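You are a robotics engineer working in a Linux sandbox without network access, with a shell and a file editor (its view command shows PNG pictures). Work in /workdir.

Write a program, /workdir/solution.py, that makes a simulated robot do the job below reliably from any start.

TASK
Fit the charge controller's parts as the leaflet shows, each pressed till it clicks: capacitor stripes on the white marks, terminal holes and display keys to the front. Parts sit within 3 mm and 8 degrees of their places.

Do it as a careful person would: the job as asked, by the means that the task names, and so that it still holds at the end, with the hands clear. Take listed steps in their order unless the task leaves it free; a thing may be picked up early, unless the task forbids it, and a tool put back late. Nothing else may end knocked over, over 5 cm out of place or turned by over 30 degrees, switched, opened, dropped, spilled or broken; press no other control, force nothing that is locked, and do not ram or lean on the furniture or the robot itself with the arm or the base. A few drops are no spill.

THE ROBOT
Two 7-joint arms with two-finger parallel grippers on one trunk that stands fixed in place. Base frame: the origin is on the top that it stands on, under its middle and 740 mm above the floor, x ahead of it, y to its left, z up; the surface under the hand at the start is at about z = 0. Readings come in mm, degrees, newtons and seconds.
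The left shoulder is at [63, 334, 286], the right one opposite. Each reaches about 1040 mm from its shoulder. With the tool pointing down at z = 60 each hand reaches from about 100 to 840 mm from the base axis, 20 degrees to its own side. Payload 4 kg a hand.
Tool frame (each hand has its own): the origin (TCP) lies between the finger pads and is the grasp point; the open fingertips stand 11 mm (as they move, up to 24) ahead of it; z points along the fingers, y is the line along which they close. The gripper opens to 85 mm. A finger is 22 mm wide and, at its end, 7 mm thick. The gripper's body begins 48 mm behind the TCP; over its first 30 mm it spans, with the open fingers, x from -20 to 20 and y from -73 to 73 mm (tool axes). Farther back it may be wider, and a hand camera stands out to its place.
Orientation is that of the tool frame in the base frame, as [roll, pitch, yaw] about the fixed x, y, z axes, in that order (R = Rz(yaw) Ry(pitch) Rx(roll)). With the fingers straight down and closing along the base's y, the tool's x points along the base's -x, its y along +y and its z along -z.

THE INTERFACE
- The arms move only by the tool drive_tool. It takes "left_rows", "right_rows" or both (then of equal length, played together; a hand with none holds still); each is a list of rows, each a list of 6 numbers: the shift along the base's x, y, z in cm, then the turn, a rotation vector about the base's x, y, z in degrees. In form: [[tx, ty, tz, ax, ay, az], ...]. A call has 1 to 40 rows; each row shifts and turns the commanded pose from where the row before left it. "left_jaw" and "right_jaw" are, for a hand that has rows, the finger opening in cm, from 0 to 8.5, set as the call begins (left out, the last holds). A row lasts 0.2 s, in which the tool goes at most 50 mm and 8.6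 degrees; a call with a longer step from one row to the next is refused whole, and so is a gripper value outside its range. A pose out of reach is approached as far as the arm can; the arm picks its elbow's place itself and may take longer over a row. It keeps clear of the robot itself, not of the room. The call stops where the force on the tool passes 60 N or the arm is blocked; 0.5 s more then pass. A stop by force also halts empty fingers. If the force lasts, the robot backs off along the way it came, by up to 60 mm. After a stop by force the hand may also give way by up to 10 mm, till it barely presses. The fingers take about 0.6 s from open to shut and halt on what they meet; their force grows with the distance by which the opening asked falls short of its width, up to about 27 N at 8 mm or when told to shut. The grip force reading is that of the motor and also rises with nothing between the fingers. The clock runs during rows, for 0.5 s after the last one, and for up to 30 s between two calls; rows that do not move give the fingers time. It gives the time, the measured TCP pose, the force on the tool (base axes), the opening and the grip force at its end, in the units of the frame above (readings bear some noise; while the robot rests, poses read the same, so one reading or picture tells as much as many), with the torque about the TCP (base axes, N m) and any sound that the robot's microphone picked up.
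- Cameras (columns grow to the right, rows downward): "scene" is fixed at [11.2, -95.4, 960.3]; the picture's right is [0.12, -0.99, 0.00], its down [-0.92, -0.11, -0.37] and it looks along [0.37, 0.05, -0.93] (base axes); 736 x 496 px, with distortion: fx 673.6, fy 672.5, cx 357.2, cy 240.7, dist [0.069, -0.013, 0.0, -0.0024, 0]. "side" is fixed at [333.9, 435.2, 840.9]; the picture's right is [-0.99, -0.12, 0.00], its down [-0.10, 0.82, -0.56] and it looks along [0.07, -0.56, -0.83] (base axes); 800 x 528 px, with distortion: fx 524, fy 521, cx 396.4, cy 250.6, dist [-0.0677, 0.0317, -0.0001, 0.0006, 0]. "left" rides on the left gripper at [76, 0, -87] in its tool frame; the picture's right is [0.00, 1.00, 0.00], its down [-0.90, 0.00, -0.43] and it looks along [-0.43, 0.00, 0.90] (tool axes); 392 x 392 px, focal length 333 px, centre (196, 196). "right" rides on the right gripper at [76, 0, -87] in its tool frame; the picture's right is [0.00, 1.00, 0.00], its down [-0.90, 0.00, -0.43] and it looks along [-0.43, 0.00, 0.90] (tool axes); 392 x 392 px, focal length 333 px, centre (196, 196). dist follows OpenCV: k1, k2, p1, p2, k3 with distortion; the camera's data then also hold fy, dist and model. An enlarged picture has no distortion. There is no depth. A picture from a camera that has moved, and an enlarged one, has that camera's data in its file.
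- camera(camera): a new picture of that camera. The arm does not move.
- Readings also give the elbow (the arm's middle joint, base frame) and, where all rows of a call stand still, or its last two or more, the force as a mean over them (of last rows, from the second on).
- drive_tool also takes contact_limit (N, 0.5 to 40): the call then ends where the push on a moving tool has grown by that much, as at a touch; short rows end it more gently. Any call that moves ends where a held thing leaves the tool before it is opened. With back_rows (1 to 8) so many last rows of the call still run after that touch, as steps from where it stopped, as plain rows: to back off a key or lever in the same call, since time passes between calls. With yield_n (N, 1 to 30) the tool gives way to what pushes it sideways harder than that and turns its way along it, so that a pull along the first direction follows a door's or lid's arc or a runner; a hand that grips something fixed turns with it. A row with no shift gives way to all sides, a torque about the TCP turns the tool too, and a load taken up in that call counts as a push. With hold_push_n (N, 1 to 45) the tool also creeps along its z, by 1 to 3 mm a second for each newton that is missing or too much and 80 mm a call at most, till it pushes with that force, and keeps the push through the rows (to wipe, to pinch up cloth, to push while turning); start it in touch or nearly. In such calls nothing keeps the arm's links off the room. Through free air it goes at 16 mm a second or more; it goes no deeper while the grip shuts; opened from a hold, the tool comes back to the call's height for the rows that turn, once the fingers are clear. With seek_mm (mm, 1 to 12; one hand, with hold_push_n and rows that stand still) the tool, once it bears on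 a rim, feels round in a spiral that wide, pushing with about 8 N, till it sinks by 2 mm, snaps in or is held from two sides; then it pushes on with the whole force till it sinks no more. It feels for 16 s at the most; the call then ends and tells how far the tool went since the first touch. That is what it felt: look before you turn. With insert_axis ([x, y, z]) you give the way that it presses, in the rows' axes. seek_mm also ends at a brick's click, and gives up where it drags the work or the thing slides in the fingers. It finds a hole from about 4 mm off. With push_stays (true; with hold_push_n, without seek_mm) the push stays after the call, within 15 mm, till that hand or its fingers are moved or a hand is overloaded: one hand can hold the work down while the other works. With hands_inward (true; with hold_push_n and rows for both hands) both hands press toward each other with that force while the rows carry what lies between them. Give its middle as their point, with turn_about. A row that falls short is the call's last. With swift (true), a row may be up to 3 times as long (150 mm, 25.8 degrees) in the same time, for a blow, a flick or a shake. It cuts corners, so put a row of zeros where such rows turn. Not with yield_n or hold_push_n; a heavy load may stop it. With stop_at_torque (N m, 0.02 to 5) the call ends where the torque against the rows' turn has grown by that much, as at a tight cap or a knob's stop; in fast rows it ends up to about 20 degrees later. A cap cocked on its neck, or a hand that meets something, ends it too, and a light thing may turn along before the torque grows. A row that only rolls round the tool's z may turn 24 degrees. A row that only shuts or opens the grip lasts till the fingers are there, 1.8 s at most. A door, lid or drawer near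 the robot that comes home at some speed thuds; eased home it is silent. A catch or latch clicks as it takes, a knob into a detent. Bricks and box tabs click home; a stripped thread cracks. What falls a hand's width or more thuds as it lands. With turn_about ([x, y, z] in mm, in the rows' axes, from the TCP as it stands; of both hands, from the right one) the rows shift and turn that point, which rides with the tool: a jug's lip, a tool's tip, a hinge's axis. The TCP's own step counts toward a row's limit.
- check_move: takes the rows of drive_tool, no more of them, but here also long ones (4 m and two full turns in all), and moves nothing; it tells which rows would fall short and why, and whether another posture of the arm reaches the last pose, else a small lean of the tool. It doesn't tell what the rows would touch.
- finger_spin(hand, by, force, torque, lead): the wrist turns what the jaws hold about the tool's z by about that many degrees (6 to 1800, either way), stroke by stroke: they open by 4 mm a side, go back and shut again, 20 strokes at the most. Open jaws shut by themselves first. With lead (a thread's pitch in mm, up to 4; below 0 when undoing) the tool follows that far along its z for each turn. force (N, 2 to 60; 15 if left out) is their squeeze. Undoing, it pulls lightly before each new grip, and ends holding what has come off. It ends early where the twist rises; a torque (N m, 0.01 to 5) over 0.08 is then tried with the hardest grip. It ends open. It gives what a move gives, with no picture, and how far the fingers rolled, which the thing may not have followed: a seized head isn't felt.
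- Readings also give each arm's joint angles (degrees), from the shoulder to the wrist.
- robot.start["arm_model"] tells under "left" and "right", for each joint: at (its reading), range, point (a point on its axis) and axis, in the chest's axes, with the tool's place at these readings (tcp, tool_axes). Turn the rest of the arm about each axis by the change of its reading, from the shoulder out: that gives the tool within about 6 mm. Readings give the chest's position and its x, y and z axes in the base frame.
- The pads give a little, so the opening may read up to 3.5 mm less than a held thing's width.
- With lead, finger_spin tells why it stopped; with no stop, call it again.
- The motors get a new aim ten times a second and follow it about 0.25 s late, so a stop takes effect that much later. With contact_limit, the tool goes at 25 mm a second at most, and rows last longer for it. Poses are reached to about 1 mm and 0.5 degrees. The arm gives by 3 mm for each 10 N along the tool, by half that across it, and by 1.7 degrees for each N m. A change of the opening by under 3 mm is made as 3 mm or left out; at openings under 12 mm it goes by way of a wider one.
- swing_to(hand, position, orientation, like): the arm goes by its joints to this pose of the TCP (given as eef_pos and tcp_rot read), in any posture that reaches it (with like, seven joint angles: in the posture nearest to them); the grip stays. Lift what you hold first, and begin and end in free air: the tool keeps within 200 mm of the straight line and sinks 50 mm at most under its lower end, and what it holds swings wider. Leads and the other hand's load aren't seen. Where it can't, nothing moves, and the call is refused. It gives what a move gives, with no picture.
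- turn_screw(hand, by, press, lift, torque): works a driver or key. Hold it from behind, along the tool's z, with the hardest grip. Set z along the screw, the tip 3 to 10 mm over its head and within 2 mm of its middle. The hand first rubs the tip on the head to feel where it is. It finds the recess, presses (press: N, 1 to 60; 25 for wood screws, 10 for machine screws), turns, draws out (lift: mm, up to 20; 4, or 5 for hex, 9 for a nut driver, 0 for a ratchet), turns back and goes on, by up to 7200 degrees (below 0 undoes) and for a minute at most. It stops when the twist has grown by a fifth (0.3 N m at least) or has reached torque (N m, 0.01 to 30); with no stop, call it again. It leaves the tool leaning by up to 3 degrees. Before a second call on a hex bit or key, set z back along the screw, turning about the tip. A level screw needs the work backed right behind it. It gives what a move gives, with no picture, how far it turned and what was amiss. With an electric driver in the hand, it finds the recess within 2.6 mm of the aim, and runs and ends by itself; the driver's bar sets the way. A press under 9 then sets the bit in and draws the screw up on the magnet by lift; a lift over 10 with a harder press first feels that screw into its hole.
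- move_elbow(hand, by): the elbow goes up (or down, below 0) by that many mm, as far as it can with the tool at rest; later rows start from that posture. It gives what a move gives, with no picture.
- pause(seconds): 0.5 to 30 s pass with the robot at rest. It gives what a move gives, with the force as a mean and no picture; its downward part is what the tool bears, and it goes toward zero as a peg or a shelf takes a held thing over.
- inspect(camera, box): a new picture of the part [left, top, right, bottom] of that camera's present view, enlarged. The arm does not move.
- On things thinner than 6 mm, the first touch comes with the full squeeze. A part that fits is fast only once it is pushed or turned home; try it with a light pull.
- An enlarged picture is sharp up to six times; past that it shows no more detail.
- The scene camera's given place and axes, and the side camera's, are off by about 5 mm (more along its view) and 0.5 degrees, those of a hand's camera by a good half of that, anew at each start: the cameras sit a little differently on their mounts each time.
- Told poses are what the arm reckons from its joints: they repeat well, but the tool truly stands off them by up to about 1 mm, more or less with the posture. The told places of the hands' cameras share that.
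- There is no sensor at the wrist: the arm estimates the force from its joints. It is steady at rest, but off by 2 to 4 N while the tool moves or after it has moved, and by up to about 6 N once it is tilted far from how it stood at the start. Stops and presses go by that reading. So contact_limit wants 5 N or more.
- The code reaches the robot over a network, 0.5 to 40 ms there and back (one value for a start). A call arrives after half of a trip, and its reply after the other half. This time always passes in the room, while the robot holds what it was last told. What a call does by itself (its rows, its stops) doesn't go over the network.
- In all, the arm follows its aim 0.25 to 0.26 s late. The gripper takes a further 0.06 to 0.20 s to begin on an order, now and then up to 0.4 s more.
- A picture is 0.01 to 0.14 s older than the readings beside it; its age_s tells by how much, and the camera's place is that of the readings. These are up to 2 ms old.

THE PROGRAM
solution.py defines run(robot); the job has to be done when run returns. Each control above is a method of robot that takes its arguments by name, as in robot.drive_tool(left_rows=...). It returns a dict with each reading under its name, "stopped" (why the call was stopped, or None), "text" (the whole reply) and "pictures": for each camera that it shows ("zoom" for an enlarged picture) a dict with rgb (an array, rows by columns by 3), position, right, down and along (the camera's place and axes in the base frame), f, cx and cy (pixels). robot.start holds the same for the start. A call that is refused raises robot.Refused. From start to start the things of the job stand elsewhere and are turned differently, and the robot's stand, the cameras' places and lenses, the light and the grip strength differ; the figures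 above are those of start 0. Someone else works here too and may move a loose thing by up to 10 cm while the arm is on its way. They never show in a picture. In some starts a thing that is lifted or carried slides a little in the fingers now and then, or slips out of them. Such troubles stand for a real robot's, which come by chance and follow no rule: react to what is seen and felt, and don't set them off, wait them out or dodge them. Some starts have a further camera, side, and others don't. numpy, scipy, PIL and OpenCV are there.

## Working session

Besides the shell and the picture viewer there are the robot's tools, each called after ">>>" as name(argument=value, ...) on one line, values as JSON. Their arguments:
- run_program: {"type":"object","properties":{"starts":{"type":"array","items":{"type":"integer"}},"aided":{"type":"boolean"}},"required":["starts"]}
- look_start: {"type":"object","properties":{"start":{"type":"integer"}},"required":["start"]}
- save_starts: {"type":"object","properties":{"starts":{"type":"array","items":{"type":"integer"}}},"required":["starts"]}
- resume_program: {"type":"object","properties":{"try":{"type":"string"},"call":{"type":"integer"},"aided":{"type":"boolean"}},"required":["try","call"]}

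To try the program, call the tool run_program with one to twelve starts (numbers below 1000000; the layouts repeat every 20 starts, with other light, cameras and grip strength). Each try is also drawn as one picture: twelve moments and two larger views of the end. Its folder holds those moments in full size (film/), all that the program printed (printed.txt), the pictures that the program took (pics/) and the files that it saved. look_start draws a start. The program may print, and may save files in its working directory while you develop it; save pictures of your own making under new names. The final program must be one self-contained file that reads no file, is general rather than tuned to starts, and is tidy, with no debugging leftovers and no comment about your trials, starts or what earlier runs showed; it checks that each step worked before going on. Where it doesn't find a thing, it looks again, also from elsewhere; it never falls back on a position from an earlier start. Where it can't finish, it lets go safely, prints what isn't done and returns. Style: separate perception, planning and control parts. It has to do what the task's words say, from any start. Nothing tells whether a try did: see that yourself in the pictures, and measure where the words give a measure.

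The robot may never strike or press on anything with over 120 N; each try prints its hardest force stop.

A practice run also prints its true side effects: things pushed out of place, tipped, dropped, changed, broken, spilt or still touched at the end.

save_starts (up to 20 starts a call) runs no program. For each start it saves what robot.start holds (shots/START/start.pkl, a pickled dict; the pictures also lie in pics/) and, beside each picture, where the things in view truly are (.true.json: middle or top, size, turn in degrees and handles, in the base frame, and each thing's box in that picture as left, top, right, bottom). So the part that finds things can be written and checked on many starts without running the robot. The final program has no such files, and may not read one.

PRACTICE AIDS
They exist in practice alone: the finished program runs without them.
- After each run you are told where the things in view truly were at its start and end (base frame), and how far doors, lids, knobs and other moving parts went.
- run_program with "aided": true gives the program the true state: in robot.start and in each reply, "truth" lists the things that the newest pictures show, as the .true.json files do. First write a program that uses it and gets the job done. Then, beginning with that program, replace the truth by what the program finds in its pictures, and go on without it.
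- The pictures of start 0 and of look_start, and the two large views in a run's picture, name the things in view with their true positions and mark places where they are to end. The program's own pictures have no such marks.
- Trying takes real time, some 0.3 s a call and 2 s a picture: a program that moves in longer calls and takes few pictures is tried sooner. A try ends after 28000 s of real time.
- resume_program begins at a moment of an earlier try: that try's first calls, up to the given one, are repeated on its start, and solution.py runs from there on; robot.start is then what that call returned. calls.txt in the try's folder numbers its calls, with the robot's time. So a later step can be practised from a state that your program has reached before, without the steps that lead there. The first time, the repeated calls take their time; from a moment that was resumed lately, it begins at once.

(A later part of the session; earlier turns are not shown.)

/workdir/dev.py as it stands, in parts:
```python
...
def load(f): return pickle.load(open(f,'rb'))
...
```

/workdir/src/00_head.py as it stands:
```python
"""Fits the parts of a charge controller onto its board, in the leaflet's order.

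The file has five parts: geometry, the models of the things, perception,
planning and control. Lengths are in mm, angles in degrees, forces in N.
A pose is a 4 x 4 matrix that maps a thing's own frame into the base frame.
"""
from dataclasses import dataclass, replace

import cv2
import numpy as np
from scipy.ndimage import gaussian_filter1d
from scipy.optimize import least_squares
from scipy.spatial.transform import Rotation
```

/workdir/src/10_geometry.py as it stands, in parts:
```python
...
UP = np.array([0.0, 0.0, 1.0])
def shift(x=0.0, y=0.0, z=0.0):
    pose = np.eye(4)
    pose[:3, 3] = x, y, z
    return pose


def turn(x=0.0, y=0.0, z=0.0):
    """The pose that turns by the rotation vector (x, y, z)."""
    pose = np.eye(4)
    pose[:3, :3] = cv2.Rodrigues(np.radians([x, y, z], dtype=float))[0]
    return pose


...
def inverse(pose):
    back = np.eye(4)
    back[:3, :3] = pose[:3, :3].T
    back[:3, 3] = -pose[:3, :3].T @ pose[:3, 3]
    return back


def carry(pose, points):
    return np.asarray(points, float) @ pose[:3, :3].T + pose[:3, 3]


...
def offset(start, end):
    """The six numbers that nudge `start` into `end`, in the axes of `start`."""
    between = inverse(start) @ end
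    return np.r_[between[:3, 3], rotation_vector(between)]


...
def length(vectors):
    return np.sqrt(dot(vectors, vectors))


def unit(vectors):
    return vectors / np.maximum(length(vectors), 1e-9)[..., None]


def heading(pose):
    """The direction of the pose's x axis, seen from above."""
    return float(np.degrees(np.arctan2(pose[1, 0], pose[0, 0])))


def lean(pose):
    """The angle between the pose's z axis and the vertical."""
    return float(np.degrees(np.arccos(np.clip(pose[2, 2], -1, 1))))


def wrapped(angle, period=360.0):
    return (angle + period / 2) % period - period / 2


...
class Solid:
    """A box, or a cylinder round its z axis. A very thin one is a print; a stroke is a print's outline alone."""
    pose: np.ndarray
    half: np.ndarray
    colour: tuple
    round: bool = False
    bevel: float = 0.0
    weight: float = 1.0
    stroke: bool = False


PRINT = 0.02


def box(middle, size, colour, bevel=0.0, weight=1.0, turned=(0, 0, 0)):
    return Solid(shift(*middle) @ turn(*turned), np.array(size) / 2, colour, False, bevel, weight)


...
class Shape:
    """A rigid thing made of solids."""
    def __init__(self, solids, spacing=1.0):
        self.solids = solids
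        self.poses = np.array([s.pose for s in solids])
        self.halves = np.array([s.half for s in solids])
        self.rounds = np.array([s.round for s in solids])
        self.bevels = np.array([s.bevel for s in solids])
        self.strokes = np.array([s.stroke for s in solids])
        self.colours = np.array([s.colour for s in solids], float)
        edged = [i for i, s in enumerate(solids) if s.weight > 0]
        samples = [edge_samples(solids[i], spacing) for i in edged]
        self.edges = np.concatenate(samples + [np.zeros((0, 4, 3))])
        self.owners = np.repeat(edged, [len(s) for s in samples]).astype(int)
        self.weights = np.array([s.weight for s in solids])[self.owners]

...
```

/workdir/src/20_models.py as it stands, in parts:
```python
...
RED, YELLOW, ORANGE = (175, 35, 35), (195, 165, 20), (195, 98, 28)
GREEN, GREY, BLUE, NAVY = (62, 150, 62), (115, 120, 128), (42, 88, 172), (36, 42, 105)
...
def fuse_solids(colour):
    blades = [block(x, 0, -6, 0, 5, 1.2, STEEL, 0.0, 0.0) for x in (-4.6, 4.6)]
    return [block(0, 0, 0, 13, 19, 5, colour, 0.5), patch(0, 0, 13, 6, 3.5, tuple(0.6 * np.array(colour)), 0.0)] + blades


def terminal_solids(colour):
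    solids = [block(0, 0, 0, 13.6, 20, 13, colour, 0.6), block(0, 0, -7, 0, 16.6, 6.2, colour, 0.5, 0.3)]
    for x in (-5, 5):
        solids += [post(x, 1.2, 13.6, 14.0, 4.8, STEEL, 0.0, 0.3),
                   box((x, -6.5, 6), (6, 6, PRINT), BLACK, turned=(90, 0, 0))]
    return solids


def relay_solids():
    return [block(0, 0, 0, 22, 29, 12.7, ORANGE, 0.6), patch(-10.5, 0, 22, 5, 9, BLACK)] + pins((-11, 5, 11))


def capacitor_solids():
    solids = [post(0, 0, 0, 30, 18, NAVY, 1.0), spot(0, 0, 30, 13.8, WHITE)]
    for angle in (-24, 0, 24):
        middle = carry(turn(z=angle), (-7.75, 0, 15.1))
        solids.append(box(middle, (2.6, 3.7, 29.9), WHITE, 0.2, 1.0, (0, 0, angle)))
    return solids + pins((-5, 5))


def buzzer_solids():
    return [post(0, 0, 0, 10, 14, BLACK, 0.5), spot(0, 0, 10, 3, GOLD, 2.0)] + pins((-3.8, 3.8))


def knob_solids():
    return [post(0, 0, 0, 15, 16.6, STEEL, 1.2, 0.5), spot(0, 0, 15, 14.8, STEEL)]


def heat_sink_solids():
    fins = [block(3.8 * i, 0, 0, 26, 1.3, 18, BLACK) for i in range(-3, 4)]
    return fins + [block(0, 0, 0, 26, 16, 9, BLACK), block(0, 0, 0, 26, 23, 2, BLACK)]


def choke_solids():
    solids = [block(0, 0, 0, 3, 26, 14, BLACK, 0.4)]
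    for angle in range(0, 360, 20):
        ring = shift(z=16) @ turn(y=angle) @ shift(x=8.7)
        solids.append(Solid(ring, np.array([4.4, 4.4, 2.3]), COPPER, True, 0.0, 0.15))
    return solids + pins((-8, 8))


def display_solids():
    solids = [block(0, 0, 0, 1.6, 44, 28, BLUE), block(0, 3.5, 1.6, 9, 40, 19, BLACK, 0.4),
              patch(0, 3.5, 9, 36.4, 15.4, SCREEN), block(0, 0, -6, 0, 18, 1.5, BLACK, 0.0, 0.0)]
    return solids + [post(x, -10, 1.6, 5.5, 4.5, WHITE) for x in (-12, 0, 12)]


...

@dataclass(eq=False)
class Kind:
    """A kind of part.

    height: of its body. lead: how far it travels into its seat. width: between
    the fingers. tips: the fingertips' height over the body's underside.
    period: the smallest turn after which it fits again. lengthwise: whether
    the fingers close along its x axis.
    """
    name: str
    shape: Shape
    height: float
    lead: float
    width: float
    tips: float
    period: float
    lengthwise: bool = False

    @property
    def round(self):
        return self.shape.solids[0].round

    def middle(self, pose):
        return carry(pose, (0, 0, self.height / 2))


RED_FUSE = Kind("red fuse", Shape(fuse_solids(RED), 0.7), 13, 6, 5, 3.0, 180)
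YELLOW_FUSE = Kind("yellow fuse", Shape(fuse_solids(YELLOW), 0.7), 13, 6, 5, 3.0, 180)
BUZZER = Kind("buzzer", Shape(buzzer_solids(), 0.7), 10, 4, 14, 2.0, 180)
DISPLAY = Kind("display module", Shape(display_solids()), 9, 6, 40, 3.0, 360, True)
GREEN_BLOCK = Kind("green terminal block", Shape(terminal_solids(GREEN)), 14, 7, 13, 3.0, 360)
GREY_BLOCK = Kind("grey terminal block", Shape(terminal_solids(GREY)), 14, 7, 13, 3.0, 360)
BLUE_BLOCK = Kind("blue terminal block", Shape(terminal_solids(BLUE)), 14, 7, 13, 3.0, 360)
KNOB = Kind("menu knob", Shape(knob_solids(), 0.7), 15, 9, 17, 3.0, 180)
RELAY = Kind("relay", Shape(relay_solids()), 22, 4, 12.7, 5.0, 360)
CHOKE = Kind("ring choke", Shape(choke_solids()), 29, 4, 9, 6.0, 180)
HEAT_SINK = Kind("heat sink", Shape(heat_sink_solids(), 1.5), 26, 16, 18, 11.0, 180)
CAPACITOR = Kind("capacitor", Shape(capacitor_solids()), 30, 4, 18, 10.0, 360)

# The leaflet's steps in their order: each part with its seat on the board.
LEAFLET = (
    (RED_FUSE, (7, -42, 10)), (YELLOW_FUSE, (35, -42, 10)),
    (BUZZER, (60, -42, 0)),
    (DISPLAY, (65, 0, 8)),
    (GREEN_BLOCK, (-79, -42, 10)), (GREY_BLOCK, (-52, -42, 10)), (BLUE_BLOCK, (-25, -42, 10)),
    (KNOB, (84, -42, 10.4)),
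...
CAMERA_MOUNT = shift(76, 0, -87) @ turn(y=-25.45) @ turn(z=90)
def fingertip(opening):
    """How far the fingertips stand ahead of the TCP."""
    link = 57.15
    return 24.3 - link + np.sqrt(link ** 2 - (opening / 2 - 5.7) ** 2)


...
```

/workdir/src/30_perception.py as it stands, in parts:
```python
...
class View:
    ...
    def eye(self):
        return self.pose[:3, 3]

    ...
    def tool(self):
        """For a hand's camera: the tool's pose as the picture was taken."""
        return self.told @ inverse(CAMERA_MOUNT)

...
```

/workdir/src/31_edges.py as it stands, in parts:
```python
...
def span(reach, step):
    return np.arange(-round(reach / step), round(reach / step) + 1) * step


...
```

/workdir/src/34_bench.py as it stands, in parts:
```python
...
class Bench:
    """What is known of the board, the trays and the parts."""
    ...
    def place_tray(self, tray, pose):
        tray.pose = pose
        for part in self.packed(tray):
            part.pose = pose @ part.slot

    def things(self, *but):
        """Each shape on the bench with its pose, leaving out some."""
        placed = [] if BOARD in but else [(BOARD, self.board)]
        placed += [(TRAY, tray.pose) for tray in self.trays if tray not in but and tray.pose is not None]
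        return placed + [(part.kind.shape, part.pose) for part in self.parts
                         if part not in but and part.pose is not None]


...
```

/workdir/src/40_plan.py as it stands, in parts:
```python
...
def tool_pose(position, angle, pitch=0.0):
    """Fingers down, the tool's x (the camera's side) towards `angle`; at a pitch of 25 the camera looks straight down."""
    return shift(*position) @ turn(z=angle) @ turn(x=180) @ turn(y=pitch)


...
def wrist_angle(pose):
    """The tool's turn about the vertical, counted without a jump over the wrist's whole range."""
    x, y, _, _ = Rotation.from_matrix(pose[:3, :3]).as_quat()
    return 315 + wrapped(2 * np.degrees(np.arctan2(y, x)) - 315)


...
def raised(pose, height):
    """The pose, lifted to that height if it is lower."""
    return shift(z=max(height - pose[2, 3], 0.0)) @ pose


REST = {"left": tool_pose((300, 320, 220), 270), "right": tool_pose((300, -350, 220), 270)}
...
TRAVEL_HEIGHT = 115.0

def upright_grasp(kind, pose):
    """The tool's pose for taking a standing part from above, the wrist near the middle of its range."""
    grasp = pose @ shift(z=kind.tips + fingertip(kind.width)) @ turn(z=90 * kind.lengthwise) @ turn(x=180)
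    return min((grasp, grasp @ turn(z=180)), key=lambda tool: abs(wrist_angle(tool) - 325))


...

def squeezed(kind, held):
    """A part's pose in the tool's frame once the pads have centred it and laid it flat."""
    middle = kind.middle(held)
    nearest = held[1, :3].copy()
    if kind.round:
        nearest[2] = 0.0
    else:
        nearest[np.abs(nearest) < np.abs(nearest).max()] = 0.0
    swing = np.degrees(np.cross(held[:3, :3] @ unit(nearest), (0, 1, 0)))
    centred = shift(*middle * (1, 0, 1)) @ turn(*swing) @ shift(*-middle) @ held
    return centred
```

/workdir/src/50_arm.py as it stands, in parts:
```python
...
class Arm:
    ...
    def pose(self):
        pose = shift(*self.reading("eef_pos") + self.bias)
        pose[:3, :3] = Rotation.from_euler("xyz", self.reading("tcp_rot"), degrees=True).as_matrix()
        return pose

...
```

>>> run_program(starts=[16,0])

```text
start 16: the program ran to its end; ended at 50 s after 19 calls; force stops 0; side effects: none; picture: runs/010_start16/film.png
truly, at the start (base frame, mm): red fuse middle [289.0, -285.0, 15.0], turned -93.0 degrees; yellow fuse middle [235.0, 206.0, 15.0], turned -91.0 degrees; buzzer middle [292.0, -236.0, 15.0], turned -93.0 degrees; display module middle [341.0, -339.0, 14.0], turned -93.0 degrees; green terminal block middle [234.0, 156.0, 15.0], turned 89.0 degrees; grey terminal block middle [290.0, 205.0, 15.0], turned -91.0 degrees; blue terminal block middle [236.0, 256.0, 15.0], turned -91.0 degrees; menu knob middle [286.0, -335.0, 20.0], turned -93.0 degrees; relay middle [291.0, 255.0, 21.0], turned -91.0 degrees; relay middle [289.0, 155.0, 21.0], turned 89.0 degrees; ring choke middle [347.0, -239.0, 24.0], turned -93.0 degrees; heat sink middle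 [399.0, -292.0, 25.0], turned -93.0 degrees; heat sink middle [396.0, -342.0, 25.0], turned -93.0 degrees; capacitor middle [346.0, 255.0, 25.0], turned -91.0 degrees; capacitor middle [345.0, 205.0, 25.0], turned 89.0 degrees; capacitor middle [402.0, -242.0, 25.0], turned -93.0 degrees
truly, at the end (base frame, mm): red fuse middle [289.0, -285.0, 15.0], turned -93.0 degrees; yellow fuse middle [235.0, 206.0, 15.0], turned -91.0 degrees; buzzer middle [292.0, -236.0, 15.0], turned -93.0 degrees; display module middle [341.0, -339.0, 14.0], turned -93.0 degrees; green terminal block middle [234.0, 156.0, 15.0], turned 89.0 degrees; grey terminal block middle [290.0, 205.0, 15.0], turned -91.0 degrees; blue terminal block middle [236.0, 256.0, 15.0], turned -91.0 degrees; menu knob middle [286.0, -335.0, 20.0], turned -93.0 degrees; relay middle [291.0, 255.0, 21.0], turned -91.0 degrees; relay middle [289.0, 155.0, 21.0], turned 89.0 degrees; ring choke middle [347.0, -239.0, 24.0], turned -93.0 degrees; heat sink middle [399.0, -292.0, 25.0], turned -93.0 degrees; heat sink middle [396.0, -342.0, 25.0], turned -93.0 degrees; capacitor middle [346.0, 255.0, 25.0], turned -91.0 degrees; capacitor middle [345.0, 205.0, 25.0], turned 89.0 degrees; capacitor middle [402.0, -242.0, 25.0], turned -93.0 degrees
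. -70. 163.] J [-24.  58. -96. 122.  63.  58.  -8.] E [ 380. -483.  513.] F [ 1. -1. -0.] stopped in row 5 (right hand): the arm was blocked (upper arm on something outside); the commanded pose is now the measured one ['the right upper arm leant on something, up to 46 N']
((300, -350, 220), 270, 0) True [ 300. -350.  220.] J [ -91.   16.  -99.  125.   18.   59. -108.] E [  45. -438.  692.] F [ 0.  0. -0.]  []
((230, -330, 150), 270, 30) True [ 230. -330.  150.] J [ -87.  -24. -108.  139.    7.   44. -116.] E [  37. -151.  666.] F [-1. -0.  2.]  []
((230, -330, 80), 270, 35) True [ 231. -330.   80.] J [-100.  -41. -126.  142.   -4.   29. -114.] E [ 95. -50. 599.] F [0. 0. 2.]  []
((295, -140, 120), 270, 35) True [ 294. -140.  121.] J [ -93.  -46. -129.  106.   -8.   66. -124.] E [ 60. -24. 575.] F [-1. -1.  0.]  []
((295, -140, 120), 450, 35) False [ 296. -138.  121.] J [ -64.  -32. -114.  145.   26.    4.  -90.] E [ -55. -129.  638.] F [1. 1. 0.]  []
((230, -330, 80), 500, 20) True [ 230. -329.   81.] J [-147.  -47. -101.  138.  -47.   67. -137.] E [ 317. -149.  566.] F [ 1.  0. -0.]  []
((400, -300, 100), 270, 0) False [ 401. -299.  102.] J [-142.  -31. -130.  122.  -34.   43.  -56.] E [ 223. -183.  645.] F [-1. -1. -1.]  []
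((336, -60, 130), 270, 0) True [336. -60. 130.] J [-104.  -32. -129.  112.  -32.   51.  -99.] E [  98. -105.  640.] F [ 0. -1. -0.]  []
((300, -350, 220), 270, 0) True [ 299. -350.  219.] J [-112.    4. -106.  125.    4.   56.  -87.] E [  40. -343.  706.] F [ 0.  0. -1.]  []
{'stopped': None, 'text': 'right hand would fall short: row 2, 3 (row 2: joint 4 at its end (1 is at the shoulder); short by 75.0 mm and 0.0 degrees; another posture of the arm reaches the last pose)', 'right hand would fall short': 'row 2, 3 (row 2: joint 4 at its end (1 is at the shoulder); short by 75.0 mm and 0.0 degrees; another posture of the arm reaches the last pose)'}
{'stopped': None, 'text': 'every row is in reach', 'every row is in reach': ''}
{'stopped': None, 'text': 'right hand would fall short: row 2 (row 2: the arm would meet the other arm; short by 134.0 mm and 0.0 degrees; no clear posture reaches the last pose from here; it does with the tool turned by [21.0, -21.0, 0.0] degrees about the base axes)', 'right hand would fall short': 'row 2 (row 2: the arm would meet the other arm; short by 134.0 mm and 0.0 degrees; no clear posture reaches the last pose from here; it does with the tool turned by [21.0, -21.0, 0.0] degrees about the base axes)'}

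start 0: the program ran to its end; ended at 50 s after 19 calls; force stops 0; side effects: none; picture: runs/010_start0/film.png
truly, at the start (base frame, mm): red fuse middle [362.0, -282.0, 15.0], turned -90.0 degrees; yellow fuse middle [326.0, 175.0, 15.0], turned -81.0 degrees; buzzer middle [362.0, -232.0, 15.0], turned -90.0 degrees; display module middle [418.0, -331.0, 14.0], turned -90.0 degrees; green terminal block middle [333.0, 126.0, 15.0], turned 99.0 degrees; grey terminal block middle [380.0, 184.0, 15.0], turned -81.0 degrees; blue terminal block middle [318.0, 225.0, 15.0], turned -81.0 degrees; menu knob middle [363.0, -332.0, 20.0], turned -90.0 degrees; relay middle [372.0, 233.0, 21.0], turned -81.0 degrees; relay middle [387.0, 134.0, 21.0], turned 99.0 degrees; ring choke middle [417.0, -231.0, 24.0], turned -90.0 degrees; heat sink middle [472.0, -281.0, 25.0], turned -90.0 degrees; heat sink middle [473.0, -331.0, 25.0], turned -90.0 degrees; capacitor middle [427.0, 241.0, 25.0], turned -81.0 degrees; capacitor middle [434.0, 192.0, 25.0], turned 99.0 degrees; capacitor middle [472.0, -231.0, 25.0], turned -90.0 degrees
truly, at the end (base frame, mm): red fuse middle [362.0, -282.0, 15.0], turned -90.0 degrees; yellow fuse middle [326.0, 175.0, 15.0], turned -81.0 degrees; buzzer middle [362.0, -232.0, 15.0], turned -90.0 degrees; display module middle [418.0, -331.0, 14.0], turned -90.0 degrees; green terminal block middle [333.0, 126.0, 15.0], turned 99.0 degrees; grey terminal block middle [380.0, 184.0, 15.0], turned -81.0 degrees; blue terminal block middle [318.0, 225.0, 15.0], turned -81.0 degrees; menu knob middle [363.0, -332.0, 20.0], turned -90.0 degrees; relay middle [372.0, 233.0, 21.0], turned -81.0 degrees; relay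 middle [387.0, 134.0, 21.0], turned 99.0 degrees; ring choke middle [417.0, -231.0, 24.0], turned -90.0 degrees; heat sink middle [472.0, -281.0, 25.0], turned -90.0 degrees; heat sink middle [473.0, -331.0, 25.0], turned -90.0 degrees; capacitor middle [427.0, 241.0, 25.0], turned -81.0 degrees; capacitor middle [434.0, 192.0, 25.0], turned 99.0 degrees; capacitor middle [472.0, -231.0, 25.0], turned -90.0 degrees
.] F [-1. -1.  1.]  []
((336, -60, 130), 450, 0) True [336. -60. 130.] J [ 14.  31. -42. 112.  27.  48.  19.] E [ 267. -285.  650.] F [-2. -0.  1.]  []
((336, -90, 170), 450, 25) True [336. -91. 169.] J [-29.  29. -67. 126.  11.  28.  49.] E [ 227. -433.  658.] F [-1. -1. -0.]  []
((300, -350, 220), 270, 0) True [ 300. -350.  220.] J [-43.  -2. -35. 126.  -2.  56. -82.] E [  41. -321.  706.] F [-2. -0.  1.]  []
((230, -330, 150), 270, 30) True [ 230. -330.  150.] J [   0.   18.  -50.  140.   37.   61. -170.] E [ 188. -337.  687.] F [-1.  1.  1.]  []
((230, -330, 80), 270, 35) True [ 230. -330.   80.] J [  44.   30.   -2.  144.   40.   40. -174.] E [ 218. -188.  649.] F [-1.  1.  2.]  []
((295, -140, 120), 270, 35) True [ 294. -140.  120.] J [  58.   36.    1.  107.   19.   68. -159.] E [ 195. -123.  626.] F [-0.  1.  1.]  []
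((295, -140, 120), 450, 35) False [ 294. -140.  120.] J [  49.   24.  -32.  145.   79.   48. -159.] E [ 175. -208.  672.] F [-1. -0.  0.]  []
((230, -330, 80), 500, 20) True [ 229. -329.   80.] J [  16.   27.   42.  140.  -33.   44. -165.] E [ 250. -282.  658.] F [-1. -0.  1.]  []
((400, -300, 100), 270, 0) False [ 400. -298.  100.] J [ 12.  23.   8. 123.  -5.  34. -89.] E [ 224. -302.  672.] F [-1. -0.  0.]  []
((336, -60, 130), 270, 0) True [335. -60. 130.] J [  50.   24.    8.  113.   -4.   43. -130.] E [ 174. -203.  671.] F [-1. -1.  1.]  []
((300, -350, 220), 270, 0) True [ 300. -350.  220.] J [ 21.  -4.  25. 127.   2.  56. -87.] E [  40. -344.  706.] F [-1.  1.  0.]  []
{'stopped': None, 'text': 'right hand would fall short: row 2, 3 (row 2: joint 4 at its end (1 is at the shoulder); short by 83.0 mm and 0.0 degrees; another posture of the arm reaches the last pose)', 'right hand would fall short': 'row 2, 3 (row 2: joint 4 at its end (1 is at the shoulder); short by 83.0 mm and 0.0 degrees; another posture of the arm reaches the last pose)'}
{'stopped': None, 'text': 'every row is in reach', 'every row is in reach': ''}
{'stopped': None, 'text': 'right hand would fall short: row 2 (row 2: the arm would meet the other arm; short by 128.0 mm and 0.0 degrees; no clear posture reaches the last pose from here; it does with the tool turned by [21.0, -21.0, 0.0] degrees about the base axes)', 'right hand would fall short': 'row 2 (row 2: the arm would meet the other arm; short by 128.0 mm and 0.0 degrees; no clear posture reaches the last pose from here; it does with the tool turned by [21.0, -21.0, 0.0] degrees about the base axes)'}
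```

```bash
cd /workdir && head -9 runs/010_start16/printed.txt | cut -c1-250; head -8 runs/010_start0/printed.txt | cut -c1-250
```

```text
L rest  [300. 320. 220.] J [  1.  -2.  -1. 127.  -0.  56.  88.] E [ 42. 336. 706.] F [-0. -3. -0.]  []
start  [ 409. -357.  314.] J [-128.  -41.  -73.   97.  -40.   96. -124.] E [ 228. -102.  598.] F [0. 0. 0.]  []
high  [ 250. -330.  329.] J [-72. -27. -40. 114. -17.  87. -54.] E [  -5. -149.  660.] F [-0.  0. -0.]  []
elbow up  [ 250. -330.  329.] J [-38. -18. -25. 115.  -7.  82. -74.] E [ -50. -251.  684.] F [-1. -0. -0.]  []
clock: 8.7
((336, -60, 130), 270, 0) True [337. -60. 130.] J [  15.   30.  -40.  112.   26.   48. -160.] E [ 264. -281.  651.] F [ 0. -1. -1.]  []
((336, -60, 130), 360, 0) True [337. -60. 130.] J [  3.  40. -63. 111.  44.  57. -87.] E [ 328. -325.  610.] F [0. 0. 0.]  []
((336, -60, 130), 450, 0) True [337. -59. 130.] J [ -2.  56. -83. 111.  59.  73. -12.] E [ 403. -355.  528.] F [-0. -0. -0.]  []
((336, -90, 170), 450, 25) False [335. -70. 163.] J [-24.  58. -96. 122.  63.  58.  -8.] E [ 380. -483.  513.] F [ 1. -1. -0.] stopped in row 5 (right hand): the arm was blocked (upper arm on something outside); the commanded pose is now the measured
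L rest  [299. 319. 220.] J [ 18.  -3.  15. 127.   1.  56.  86.] E [ 41. 342. 706.] F [ 0. -1.  0.]  []
start  [ 473. -392.  288.] J [  34.   24.   63.   92.  -22.   78. -148.] E [ 209. -238.  669.] F [0. 0. 0.]  []
high  [ 250. -331.  330.] J [  60.  -25.   36.  116.   14.   85. -118.] E [ -23. -485.  668.] F [-1. -0.  1.]  ['the right upper arm leant on something, up to 13 N']
elbow up  [ 250. -330.  330.] J [  32.  -19.   21.  116.    7.   82. -103.] E [ -51. -408.  684.] F [-1. -0.  1.]  ['the right upper arm leant on something, up to 6 N']
clock: 8.4
((336, -60, 130), 270, 0) True [336. -60. 129.] J [  48.   24.    6.  113.   -3.   43. -131.] E [ 178. -206.  670.] F [-0. -1.  0.]  []
((336, -60, 130), 360, 0) True [336. -60. 130.] J [ 31.  25. -17. 112.  11.  44. -55.] E [ 215. -242.  667.] F [-1. -1.  1.]  []
((336, -60, 130), 450, 0) True [336. -60. 130.] J [ 14.  31. -42. 112.  27.  48.  19.] E [ 267. -285.  650.] F [-2. -0.  1.]  []
```

```bash
cd /workdir && cat > src/41_kin.py <<'E'

def bends(matrix):
    """The two sets of turns about z, y and z that make up a rotation."""
    bend = np.degrees(np.arccos(np.clip(matrix[2, 2], -1, 1)))
    first = np.degrees(np.arctan2(matrix[1, 2], matrix[0, 2]))
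    last = heading(inverse(turn(z=first) @ turn(y=bend)) @ matrix)
    return np.array([first, bend, last]), wrapped(np.array([first + 180, -bend, last + 180]))


class Kinematics:
    """An arm's joints: where they put the tool, and which posture suits a pose of the tool."""

    MARGINS = np.array([30, 15, 30, 2.5, 30, 10, 20])
    SIDEWAYS = 100.0

    def __init__(self, model, chest):
        self.angles, self.ranges = np.array(model["at"]), np.array(model["range"])
        self.points, self.axes = np.array(model["point"]) + chest, np.array(model["axis"])
        self.tool = shift(*np.array(model["tcp"]) + chest)
        self.tool[:3, :3] = np.array(model["tool_axes"]).T
        links = self.links(np.zeros(7))
        self.shoulder, elbow, wrist, tcp = self.joints(np.zeros(7))
        self.upper, self.fore, self.hand = length(np.diff([self.shoulder, elbow, wrist, tcp], axis=0))
        self.senses = np.array([np.sign((link[:3, :3] @ axis).sum()) for link, axis in zip(links, self.axes)])

    def links(self, angles):
        links = [np.eye(4)]
        for point, axis, change in zip(self.points, self.axes, angles - self.angles):
            links.append(links[-1] @ shift(*point) @ turn(*axis * change) @ shift(*-point))
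        return links

    def joints(self, angles):
        """The places of shoulder, elbow, wrist and TCP."""
        links = self.links(angles)
        return np.array([carry(links[i], self.points[i]) for i in (1, 3, 5)] + [(links[7] @ self.tool)[:3, 3]])

    def outboard(self, points):
        """How far the points stand out beside the room that the robot takes itself."""
        return max(np.abs(np.asarray(points)[..., 1]).max() - abs(self.shoulder[1]) - self.SIDEWAYS, 0.0)

    def solve(self, tool, swivel):
        """The strain and the joint angles for a tool pose, the elbow turned by `swivel` from its highest place."""
        wrist = carry(tool, (0, 0, -self.hand))
        reach, way = length(wrist - self.shoulder), unit(wrist - self.shoulder)
        along = (reach ** 2 + self.upper ** 2 - self.fore ** 2) / (2 * reach)
        if reach > self.upper + self.fore - 8 or along >= self.upper:
            return np.inf, None
        hinge = turn(*way * swivel)[:3, :3] @ unit(np.cross(UP, way))
        upper = (way * along + np.cross(way, hinge) * np.sqrt(self.upper ** 2 - along ** 2)) / self.upper
        elbow = self.shoulder + upper * self.upper
        frame = np.eye(4)
        frame[:3, :3] = np.c_[np.cross(hinge, upper), hinge, upper]
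        fold = np.degrees(np.arccos(np.clip(upper @ unit(wrist - elbow), -1, 1)))
        first = min(bends(frame), key=lambda a: abs(a[0]) + abs(a[2]))
        last = min(bends(inverse(frame @ turn(y=fold)) @ tool @ turn(z=180)), key=lambda a: abs(a[0]))
        angles = np.r_[first, fold, last] * self.senses
        if (np.abs(angles - self.ranges.mean(axis=1)) > np.ptp(self.ranges, axis=1) / 2 - self.MARGINS).any():
            return np.inf, None
        camera = carry(tool, CAMERA_MOUNT[:3, 3] * 0.5)
        strain = (swivel / 25) ** 2 + ((angles[[2, 4, 6]] / (90, 90, 120)) ** 2).sum()
        return strain + (self.outboard([elbow, wrist, camera]) / 10) ** 2, angles

    def posture(self, *tools):
        """The least strain with which the arm takes all these poses, and its joint angles for the first."""
        best = np.inf, None
        for swivel in sorted(span(45, 15), key=abs):
            if (swivel / 25) ** 2 < best[0]:
                strains, angles = zip(*(self.solve(tool, swivel) for tool in tools))
                if max(strains) < best[0]:
                    best = max(strains), angles[0]
        return best

    def sweep(self, start, end):
        """The places of shoulder, elbow, wrist and TCP while the joints go from one posture to the other."""
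        return np.array([self.joints(start + (end - start) * part) for part in np.linspace(0, 1, 11)])

E
cat > t8.py <<'E'
exec(open('dev.py').read())
np.set_printoptions(precision=0)
for i in range(20):
    s=load(f'shots/{i}/start.pkl'); out=[]
    for side in('left','right'):
        K=Kinematics(s['arm_model'][side],np.array(s['chest position']))
        st,q=K.posture(REST[side]); sw=K.sweep(np.array(s[side+'_joint angles']),q)
        out.append(f"{side[0]} |y| {np.abs(sw[:,1:,1]).max(0)} tcp z {sw[:,3,2].min():.0f} x {sw[:,3,0].max():.0f}")
    print(i,*out)
for side in('left','right'):
  K=Kinematics(s['arm_model'][side],np.array(s['chest position'])); print(K.senses,K.upper,K.fore,K.hand)
  for p,a,t in(((336,-60,130),270,0),((336,-60,130),360,0),((336,-60,130),450,0),((336,-90,170),450,25),((336,-30,170),270,25),((300,-350,220),270,0),((230,-330,150),270,30),((230,-330,40),270,38),((295,-140,70),270,38),((295,-140,70),450,38)):
    st,q=K.posture(tool_pose(p,a,t))
    if q is not None: print(side,p,a,t,round(st,1),q,K.joints(q)[1],np.round(offset(K.links(q)[7]@K.tool,tool_pose(p,a,t))))
    else: print(side,p,a,t,'none')
E
python t8.py
```

```text
0 l |y| [337. 313. 313.] tcp z 220 x 462 r |y| [336. 406. 394.] tcp z 220 x 474
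1 l |y| [337. 313. 313.] tcp z 220 x 466 r |y| [334. 375. 374.] tcp z 220 x 300
2 l |y| [337. 314. 313.] tcp z 220 x 454 r |y| [335. 455. 455.] tcp z 220 x 495
3 l |y| [337. 314. 313.] tcp z 220 x 450 r |y| [335. 450. 448.] tcp z 220 x 521
4 l |y| [337. 313. 313.] tcp z 220 x 466 r |y| [335. 466. 466.] tcp z 220 x 419
5 l |y| [337. 313. 313.] tcp z 220 x 459 r |y| [335. 470. 470.] tcp z 220 x 416
6 l |y| [337. 313. 313.] tcp z 220 x 540 r |y| [335. 423. 419.] tcp z 220 x 479
7 l |y| [337. 313. 313.] tcp z 220 x 463 r |y| [335. 451. 451.] tcp z 220 x 428
8 l |y| [337. 313. 313.] tcp z 220 x 465 r |y| [335. 461. 460.] tcp z 220 x 425
9 l |y| [337. 313. 313.] tcp z 220 x 457 r |y| [335. 441. 441.] tcp z 220 x 446
10 l |y| [337. 313. 313.] tcp z 220 x 463 r |y| [335. 460. 460.] tcp z 220 x 426
11 l |y| [337. 313. 313.] tcp z 220 x 463 r |y| [336. 457. 455.] tcp z 220 x 546
12 l |y| [337. 313. 313.] tcp z 220 x 457 r |y| [335. 426. 419.] tcp z 220 x 466
13 l |y| [337. 313. 313.] tcp z 220 x 478 r |y| [334. 376. 369.] tcp z 220 x 300
14 l |y| [337. 313. 313.] tcp z 220 x 463 r |y| [335. 469. 469.] tcp z 220 x 417
15 l |y| [337. 313. 313.] tcp z 220 x 472 r |y| [334. 368. 356.] tcp z 220 x 300
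16 l |y| [336. 313. 313.] tcp z 220 x 456 r |y| [334. 368. 358.] tcp z 220 x 409
17 l |y| [337. 313. 313.] tcp z 220 x 470 r |y| [335. 461. 461.] tcp z 220 x 425
18 l |y| [337. 313. 313.] tcp z 220 x 457 r |y| [335. 431. 421.] tcp z 217 x 422
19 l |y| [337. 313. 313.] tcp z 220 x 543 r |y| [335. 446. 446.] tcp z 220 x 414
[-1.  1.  1.  1.  1.  1.  1.] 420.7958520749278 314.5478094216529 309.5004083739002
left (336, -60, 130) 270 0 0.1 [55. 34.  0. 94. -0. 52. 35.] [199. 140. 635.] [-6. -1.  0. -0. -0.  0.]
left (336, -60, 130) 360 0 0.2 [ 55.  34.  -0.  94.  -0.  52. -55.] [199. 140. 635.] [ 1. -6.  0.  0. -0.  0.]
left (336, -60, 130) 450 0 1.5 [  55.   34.    0.   94.    0.   52. -145.] [199. 140. 635.] [6. 1. 0. 0. 0. 0.]
left (336, -90, 170) 450 25 1.9 [  72.   51.   19.   59.   -1.   93. -147.] [170.  19. 547.] [ 9. -0.  1. -0.  0.  0.]
left (336, -30, 170) 270 25 0.6 [ 40.  20.   0. 116. -37.  32.  80.] [176. 239. 680.] [-6. -1. -2. -0. -0.  0.]
left (300, -350, 220) 270 0 none
left (230, -330, 150) 270 30 0.1 [ 72.  42.   0.  83. -20.  28.  34.] [154.  65. 599.] [-5. -1. -3. -0. -0.  0.]
left (230, -330, 40) 270 38 0.5 [ 59.  53. -19.  95.  -5.  -2.  30.] [239.  46. 539.] [-5. -2.  1. -0. -0. -0.]
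left (295, -140, 70) 270 38 0.6 [ 50.  39.   0. 122.  64. -26. -28.] [234. 128. 611.] [-5. -1. -4. -0. -0.  0.]
left (295, -140, 70) 450 38 none
[ 1.  1. -1.  1. -1.  1. -1.] 420.8345876129735 314.41926975182065 309.5003845342919
right (336, -60, 130) 270 0 1.3 [  45.   25.   -0.  112.   -0.   43. -135.] [ 187. -210.  669.] [ 6. -1.  0.  0. -0.  0.]
right (336, -60, 130) 360 0 0.1 [ 45.  25.   0. 112.   0.  43. -45.] [ 187. -210.  669.] [1. 6. 0. 0. 0. 0.]
right (336, -60, 130) 450 0 0.1 [ 45.  25.   0. 112.   0.  43.  45.] [ 187. -210.  669.] [-6.  1.  0. -0.  0.  0.]
right (336, -90, 170) 450 25 0.9 [ 23.  14.  -0. 127. -41.  36. 101.] [ 155. -296.  695.] [-6.  0. -3. -0.  0.  0.]
right (336, -30, 170) 270 25 1.6 [  58.   37.    0.   86.   13.   79. -153.] [ 200. -119.  622.] [ 6. -1.  2. -0. -0.  0.]
right (300, -350, 220) 270 0 0.5 [ -3.  -3.  -0. 127.   0.  56. -87.] [  40. -334.  706.] [ 7.  0. -0.  0. -0.  0.]
right (230, -330, 150) 270 30 1.8 [  43.   12.   -0.  140.   27.   52. -155.] [ 128. -273.  697.] [ 5. -1.  3. -0.  0.  0.]
right (230, -330, 40) 270 38 2.7 [  78.   50.   41.  142.   -7.   24. -125.] [134. -13. 552.] [12.  3.  1. -0.  0.  0.]
right (295, -140, 70) 270 38 2.0 [  73.   46.   21.  106.    7.   62. -149.] [157. -40. 575.] [ 9.  0.  3. -0. -0.  0.]
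right (295, -140, 70) 450 38 none
```

```bash
cd /workdir && python - <<'E'
def sub(f,a,b):
    s=open(f).read(); assert a in s,(f,a); open(f,'w').write(s.replace(a,b))
s=open('src/20_models.py').read()
a=s.index('@dataclass(eq=False)\nclass Kind'); b=s.index("# The leaflet's steps")
s=s[:a]+'''@dataclass(eq=False)
class Kind:
    """A kind of part.

    size: of its body, where fingers can grip it. lead: how far it travels into
    its seat. tips: the fingertips' height over the body's underside when it
    stands. period: the smallest turn after which it fits again.
    """
    name: str
    shape: Shape
    size: tuple
    lead: float
    tips: float
    period: float

    @property
    def round(self):
        return self.shape.solids[0].round

    def middle(self, pose):
        return carry(pose, (0, 0, self.size[2] / 2))

    def turns(self, pose):
        """The poses that are as good as this one."""
        return [pose @ turn(z=angle) for angle in np.arange(0, 360, self.period)]


RED_FUSE = Kind("red fuse", Shape(fuse_solids(RED), 0.7), (19, 5, 13), 6, 3, 180)
YELLOW_FUSE = Kind("yellow fuse", Shape(fuse_solids(YELLOW), 0.7), (19, 5, 13), 6, 3, 180)
BUZZER = Kind("buzzer", Shape(buzzer_solids(), 0.7), (14, 14, 10), 4, 2, 180)
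DISPLAY = Kind("display module", Shape(display_solids()), (40, 28, 9), 6, 3.5, 360)
GREEN_BLOCK = Kind("green terminal block", Shape(terminal_solids(GREEN)), (20, 13, 14), 7, 3, 360)
GREY_BLOCK = Kind("grey terminal block", Shape(terminal_solids(GREY)), (20, 13, 14), 7, 3, 360)
BLUE_BLOCK = Kind("blue terminal block", Shape(terminal_solids(BLUE)), (20, 13, 14), 7, 3, 360)
KNOB = Kind("menu knob", Shape(knob_solids(), 0.7), (17, 17, 15), 9, 3, 30)
RELAY = Kind("relay", Shape(relay_solids()), (29, 12.7, 22), 4, 5, 360)
CHOKE = Kind("ring choke", Shape(choke_solids()), (26, 9, 29), 4, 6, 180)
HEAT_SINK = Kind("heat sink", Shape(heat_sink_solids(), 1.5), (24, 18, 26), 16, 11, 180)
CAPACITOR = Kind("capacitor", Shape(capacitor_solids()), (18, 18, 30), 4, 10, 360)

'''+s[b:]
s=s.replace("(17, 17, 15), 9, 3, 30)","(17, 17, 15), 9, 3, 180)")
open('src/20_models.py','w').write(s)
sub('src/10_geometry.py','''    stroke: bool = False

''','''    stroke: bool = False

    def corners(self):
        """Points whose hull is the solid."""
        angles = np.radians(np.arange(0, 360, 22.5) if self.round else (45, 135, 225, 315))
        rim = np.c_[np.cos(angles), np.sin(angles)] * (1.0 if self.round else 2 ** 0.5)
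        return carry(self.pose, [self.half * (x, y, z) for x, y in rim for z in (-1, 1)])

''')
sub('src/10_geometry.py','''        edged = [i for''','''        self.hulls = [s.corners() for s in solids if s.half[2] > PRINT]
        self.corners = np.concatenate(self.hulls)
        edged = [i for''')
s=open('src/40_plan.py').read()
a=s.index('def upright_grasp'); b=s.index('def squeezed')
s=s[:a]+s[b:]
open('src/40_plan.py','w').write(s)
E
cat > src/42_grasp.py <<'E'

class HeightMap:
    """How high the things on the bench stand, with a margin round each."""

    CORNER, SIZE = np.array([-100, -800]), np.array([1000, 1600])

    def __init__(self, placed):
        self.cells = np.zeros(self.SIZE[::-1], np.float32)
        hulls = [carry(pose, hull) for shape, pose in placed for hull in shape.hulls]
        for hull in sorted(hulls, key=lambda points: points[:, 2].max()):
            outline = cv2.convexHull(np.round((hull[:, :2] - self.CORNER) * 16).astype(np.int32))
            cv2.fillConvexPoly(self.cells, outline, max(float(hull[:, 2].max()), 0.0), shift=4)
        self.cells = cv2.dilate(self.cells, cv2.getStructuringElement(cv2.MORPH_ELLIPSE, (3, 3)))

    def heights(self, points):
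        x, y = np.clip(np.round(points[..., :2] - self.CORNER).astype(int), 0, self.SIZE - 1).T
        return self.cells[y, x].T

    def clearance(self, points):
        return float((points[:, 2] - self.heights(points)).min())


def lattice(xs, ys, zs, spacing):
    axes = [np.linspace(low, high, int((high - low) / spacing) + 2) for low, high in (xs, ys, zs)]
    return np.array(np.meshgrid(*axes)).reshape(3, -1).T


@lru_cache(maxsize=None)
def hand_points(width, opening):
    """Points that fill the hand, in the tool's frame, while its fingers go between these two openings."""
    tip, inner, outer = fingertip(width), width / 2, opening / 2
    finger = np.concatenate([lattice((-11, 11), (inner, outer + 7), (tip - 37, tip), 3),
                             lattice((-8, 8), (outer + 7, outer + 14), (tip - 37, tip - 9), 4),
                             lattice((-20, 20), (inner, outer + 36), (-60, tip - 40), 8)])
    return np.concatenate([finger, finger * (1, -1, 1), lattice((-40, 40), (-48, 48), (-140, -78), 16),
                           lattice((-20, 20), (-48, 48), (-78, -48), 12), lattice((40, 105), (-24, 24), (-125, -75), 10),
                           lattice((-46, 46), (-46, 46), (-350, -140), 23)])


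@dataclass
class Grasp:
    """Where the tool takes a part, how wide the part is there, and how far the fingers open for it."""
    tool: np.ndarray
    width: float
    opening: float
    cost: float


def closing_lines(kind, pose):
    """The nearly level directions along which the fingers can grip a part: direction, width and cost."""
    if not kind.round:
        usual = 0 if kind is DISPLAY else 1
        lines = [(pose[:3, axis], kind.size[axis], 3.0 * (axis != usual)) for axis in (0, 1)]
    elif lean(pose) < 8 or lean(pose) > 172:
        lines = [(pose[:3, :3] @ turn(z=angle)[:3, 1], kind.size[0], abs(angle) / 45) for angle in range(-75, 91, 15)]
    else:
        lines = [(unit(np.cross(UP, pose[:3, 2])), kind.size[0], 0.0)]
    return [(unit(line * (1, 1, 0)), width, cost) for line, width, cost in lines if abs(line[2]) < 0.6]


def grasps(kind, pose, pitches, relief):
    """The ways to take a part where it lies, without touching anything else."""
    corners = carry(pose, kind.shape.corners)
    middle, top = kind.middle(pose), corners[:, 2].max()
    lowest = pose[2, 3] + kind.tips if lean(pose) < 8 else corners[:, 2].min() + 1.5
    for line, width, cost in closing_lines(kind, pose):
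        pad = lattice((-11, 11), (0, 0), (fingertip(width) - 37, fingertip(width)), 1.5)
        for sense, pitch in product((1, -1), pitches):
            tool = tool_pose((0, 0, 0), np.degrees(np.arctan2(sense * line[0], -sense * line[1])), pitch)
            points = carry(tool, pad)
            for rise, gap in product((0, 2, 4), (12, 6)):
                height = lowest + rise - points[:, 2].min()
                touching = points[points[:, 2] + height < top]
                if top - lowest - rise < 2.5:
                    break
                placed = shift(*(middle - touching.mean(axis=0))[:2], height) @ tool
                if relief.clearance(carry(placed, hand_points(width, width + gap))) > 0.5:
                    yield Grasp(placed, width, width + gap, cost + (pitch / 12) ** 2 + rise + 12 / gap)
                    break


@dataclass
class Plan:
    """An arm, its grasp, and the pose to which it brings the part."""
    side: str
    grasp: Grasp
    goal: np.ndarray
    cost: float


def before(tool):
    """The pose from which the hand looks at what it is going to take."""
    return raised(tool @ shift(z=-75), TRAVEL_HEIGHT)


def plan_move(part, goals, pitches, relief, arms):
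    """The easiest way to bring a part to one of the goal poses in one grasp, or None."""
    best = None
    for grasp in sorted(grasps(part.kind, part.pose, pitches, relief), key=lambda grasp: grasp.cost):
        if best and grasp.cost > best.cost:
            break
        held = squeezed(part.kind, inverse(grasp.tool) @ part.pose)
        for goal in goals:
            tool = goal @ inverse(held)
            if relief.clearance(carry(tool, hand_points(grasp.width, grasp.width + 5))) < 0.3:
                continue
            for side, arm in arms.items():
                foreign = (grasp.tool[1, 3] + 60) * np.sign(arm.shoulder[1]) < -100
                cost = grasp.cost + 50 * foreign + ((180 - lean(tool)) / 20) ** 2
                if best is None or cost < best.cost:
                    cost += arm.posture(before(grasp.tool), grasp.tool)[0] + arm.posture(raised(tool, TRAVEL_HEIGHT), tool)[0]
                if cost < (best.cost if best else np.inf):
                    best = Plan(side, grasp, goal, cost)
    return best

E
sed -i 's/^from dataclasses import dataclass, replace/from dataclasses import dataclass, replace\nfrom functools import lru_cache\nfrom itertools import product/' src/00_head.py
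cat > t9.py <<'E'
exec(open('dev.py').read())
import time
def bench_of(i):
    t=json.load(open(f'shots/{i}/pics/000_scene.true.json'))['things']
    for c in('side','left','right'):
        try: t+= json.load(open(f'shots/{i}/pics/000_{c}.true.json'))['things']
        except Exception: pass
    b=Bench(); b.board=shift(336.5,-58,30)@turn(z=-90); d={x['name']:x for x in t}
    g=d['grey terminal block']; b.place_tray(b.trays[0],shift(*g['centre'][:2],12)@turn(z=g['yaw']))
    g=d['red fuse']; b.place_tray(b.trays[1],shift(*g['centre'][:2],12)@turn(z=g['yaw'])@shift(y=55))
    s=load(f'shots/{i}/start.pkl')
    return b,{side:Kinematics(s['arm_model'][side],np.array(s['chest position'])) for side in REST}
if __name__=='__main__':
  for i in range(20):
    b,K=bench_of(i); out=[]; t=time.time()
    for kind,place in LEAFLET:
        part=next(p for p in b.parts if p.kind is kind and p.state=='packed'); seat=b.board@shift(*place)
        pl=plan_move(part,kind.turns(seat),range(-10,46,5),HeightMap(b.things(part)),K)
        if pl:
            T=pl.goal@inverse(part.pose)@pl.grasp.tool
            out.append(f"{kind.name[:3]}{pl.side[0] if pl.side!=part.tray.side else ''}:{wrist_angle(pl.grasp.tool):.0f}/{np.degrees(np.arcsin(pl.grasp.tool[2,0])):.0f}>{wrist_angle(T):.0f}")
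        else: out.append(kind.name[:3]+':NONE')
        part.state,part.pose='fitted',seat
    print(i,*out,round(time.time()-t,1))
E
python t9.py
```

```text
0 red:450/0>450 yel:279/0>270 buz:450/0>450 dis:360/0>360 gre:459/0>270 gre:279/0>270 blu:279/0>270 men:450/0>450 rel:279/0>270 rel:459/0>270 rin:450/0>450 hea:450/0>450 hea:450/0>450 cap:279/0>270 cap:459/0>270 cap:450/0>450 1.2
1 red:244/15>450 yel:452/15>270 buz:409/-5>435 dis:334/-10>360 gre:272/-5>450 gre:272/-10>270 blu:452/25>450 men:214/20>240 rel:452/20>450 rel:452/0>270 rin:424/0>450 hea:424/0>450 hea:424/0>450 cap:272/-5>270 cap:452/-5>270 cap:424/0>450 3.7
2 red:287/0>450 yel:251/0>270 buz:287/0>450 dis:377/0>360 gre:431/0>270 gre:251/0>270 blu:251/0>270 men:287/0>450 rel:251/0>270 rel:431/0>270 rin:287/0>450 hea:287/0>450 hea:287/0>450 cap:251/0>270 cap:431/0>270 cap:467/0>450 1.1
3 red:452/0>450 yel:261/0>270 buz:452/0>450 dis:362/0>360 gre:441/-5>270 gre:261/0>270 blu:261/-10>270 men:272/0>450 rel:261/0>270 rel:441/0>270 rin:452/0>450 hea:452/0>450 hea:272/0>450 cap:261/0>270 cap:441/0>270 cap:452/0>450 1.1
4 red:419/-10>450 yel:285/0>270 buz:419/0>450 dis:329/-5>360 gre:465/0>270 gre:285/0>270 blu:285/0>270 men:224/15>255 rel:285/0>270 rel:465/0>270 rin:419/0>450 hea:419/0>450 hea:419/0>450 cap:285/0>270 cap:465/0>270 cap:419/0>450 2.9
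5 red:181/15>360 yel:269/-5>270 buz:256/15>255 dis:361/-5>360 gre:449/-5>270 gre:269/0>270 blu:449/15>450 men:166/15>345 rel:269/0>270 rel:449/0>270 rin:451/0>450 hea:451/0>450 hea:271/0>450 cap:269/0>270 cap:449/0>270 cap:451/0>450 3.8
6 red:364/-10>360 yel:261/0>270 buz:454/-10>450 dis:364/0>360 gre:441/0>270 gre:261/0>270 blu:261/0>270 men:409/-10>405 rel:261/0>270 rel:441/0>270 rin:454/0>450 hea:454/0>450 hea:274/0>450 cap:261/0>270 cap:441/0>270 cap:454/0>450 2.4
7 red:416/-10>450 yel:309/0>270 buz:416/0>450 dis:326/-5>360 gre:309/0>450 gre:309/0>270 blu:309/0>270 men:356/-10>390 rel:309/0>270 rel:309/0>450 rin:416/0>450 hea:416/0>450 hea:416/0>450 cap:309/0>270 cap:309/0>450 cap:416/0>450 2.3
8 red:346/-10>360 yel:276/0>270 buz:436/-10>450 dis:346/-5>360 gre:456/0>270 gre:276/0>270 blu:276/0>270 men:241/20>255 rel:276/0>270 rel:456/0>270 rin:436/0>450 hea:436/0>450 hea:436/0>450 cap:276/0>270 cap:456/0>270 cap:436/0>450 3.3
9 red:375/-10>360 yel:275/0>270 buz:270/20>255 dis:375/0>360 gre:455/0>270 gre:275/0>270 blu:275/0>270 men:300/-5>465 rel:275/0>270 rel:455/0>270 rin:465/0>450 hea:285/0>450 hea:285/0>450 cap:275/0>270 cap:455/0>270 cap:465/0>450 1.8
10 red:439/-5>450 yel:307/-5>270 buz:439/0>450 dis:349/0>360 gre:307/0>450 gre:307/-5>270 blu:487/15>450 men:424/-5>435 rel:487/15>450 rel:307/0>450 rin:439/0>450 hea:439/0>450 hea:439/0>450 cap:307/-10>270 cap:307/0>450 cap:439/0>450 1.6
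11 red:184/15>360 yel:255/0>270 buz:259/15>255 dis:364/-5>360 gre:435/-5>270 gre:255/0>270 blu:255/0>270 men:199/15>195 rel:255/0>270 rel:435/0>270 rin:454/0>450 hea:454/0>450 hea:274/0>450 cap:255/0>270 cap:435/0>270 cap:454/0>450 3.8
12 red:420/0>450 yel:285/0>270 buz:420/0>450 dis:330/0>360 gre:465/0>270 gre:285/0>270 blu:285/0>270 men:420/0>450 rel:285/0>270 rel:465/0>270 rin:420/0>450 hea:420/0>450 hea:420/0>450 cap:285/0>270 cap:465/0>270 cap:420/0>450 1.1
13 red:231/15>450 yel:277/-5>270 buz:411/-5>450 dis:141/15>180 gre:277/0>450 gre:277/0>270 blu:457/15>450 men:231/25>270 rel:277/-5>270 rel:277/0>450 rin:411/0>450 hea:411/0>450 hea:411/-5>450 cap:277/0>270 cap:457/0>270 cap:411/0>450 3.8
14 red:182/15>360 yel:306/0>270 buz:257/15>255 dis:362/-5>360 gre:306/0>450 gre:306/0>270 blu:306/-10>270 men:197/15>195 rel:306/-10>270 rel:306/0>450 rin:452/0>450 hea:452/0>450 hea:272/0>450 cap:306/0>270 cap:306/0>450 cap:452/0>450 3.7
15 red:180/20>360 yel:301/-5>270 buz:255/25>255 dis:360/-10>360 gre:301/0>450 gre:301/-5>270 blu:481/15>450 men:150/20>330 rel:301/-10>270 rel:301/0>450 rin:270/15>450 hea:450/0>450 hea:270/0>450 cap:301/-5>270 cap:301/0>450 cap:450/0>450 4.3
16 red:447/-10>450 yel:269/-10>270 buz:447/0>450 dis:357/0>360 gre:449/0>270 gre:269/0>270 blu:449/20>450 men:387/-5>390 rel:269/-5>270 rel:449/0>270 rin:447/0>450 hea:447/0>450 hea:447/0>450 cap:269/0>270 cap:449/0>270 cap:447/0>450 1.8
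17 red:207/20>360 yel:271/0>270 buzl:297/0>270 dis:387/-5>360 gre:451/0>270 gre:271/0>270 blu:271/0>270 men:177/15>330 rel:271/0>270 rel:451/0>270 rin:297/40>270 hea:297/0>450 hea:297/0>450 cap:271/0>270 cap:451/0>270 cap:477/0>450 3.7
18 red:294/0>450 yel:271/-5>270 buz:294/0>450 dis:384/0>360 gre:451/-5>270 gre:271/0>270 blu:451/15>450 men:294/0>450 rel:271/0>270 rel:451/0>270 rin:294/0>450 hea:294/0>450 hea:294/0>450 cap:271/0>270 cap:451/0>270 cap:474/0>450 1.1
19 red:424/0>450 yel:290/0>270 buz:424/0>450 dis:334/0>360 gre:290/0>450 gre:290/0>270 blu:290/0>270 men:424/0>450 rel:290/0>270 rel:470/0>270 rin:424/0>450 hea:424/0>450 hea:424/0>450 cap:290/0>270 cap:470/0>270 cap:424/0>450 0.9
```

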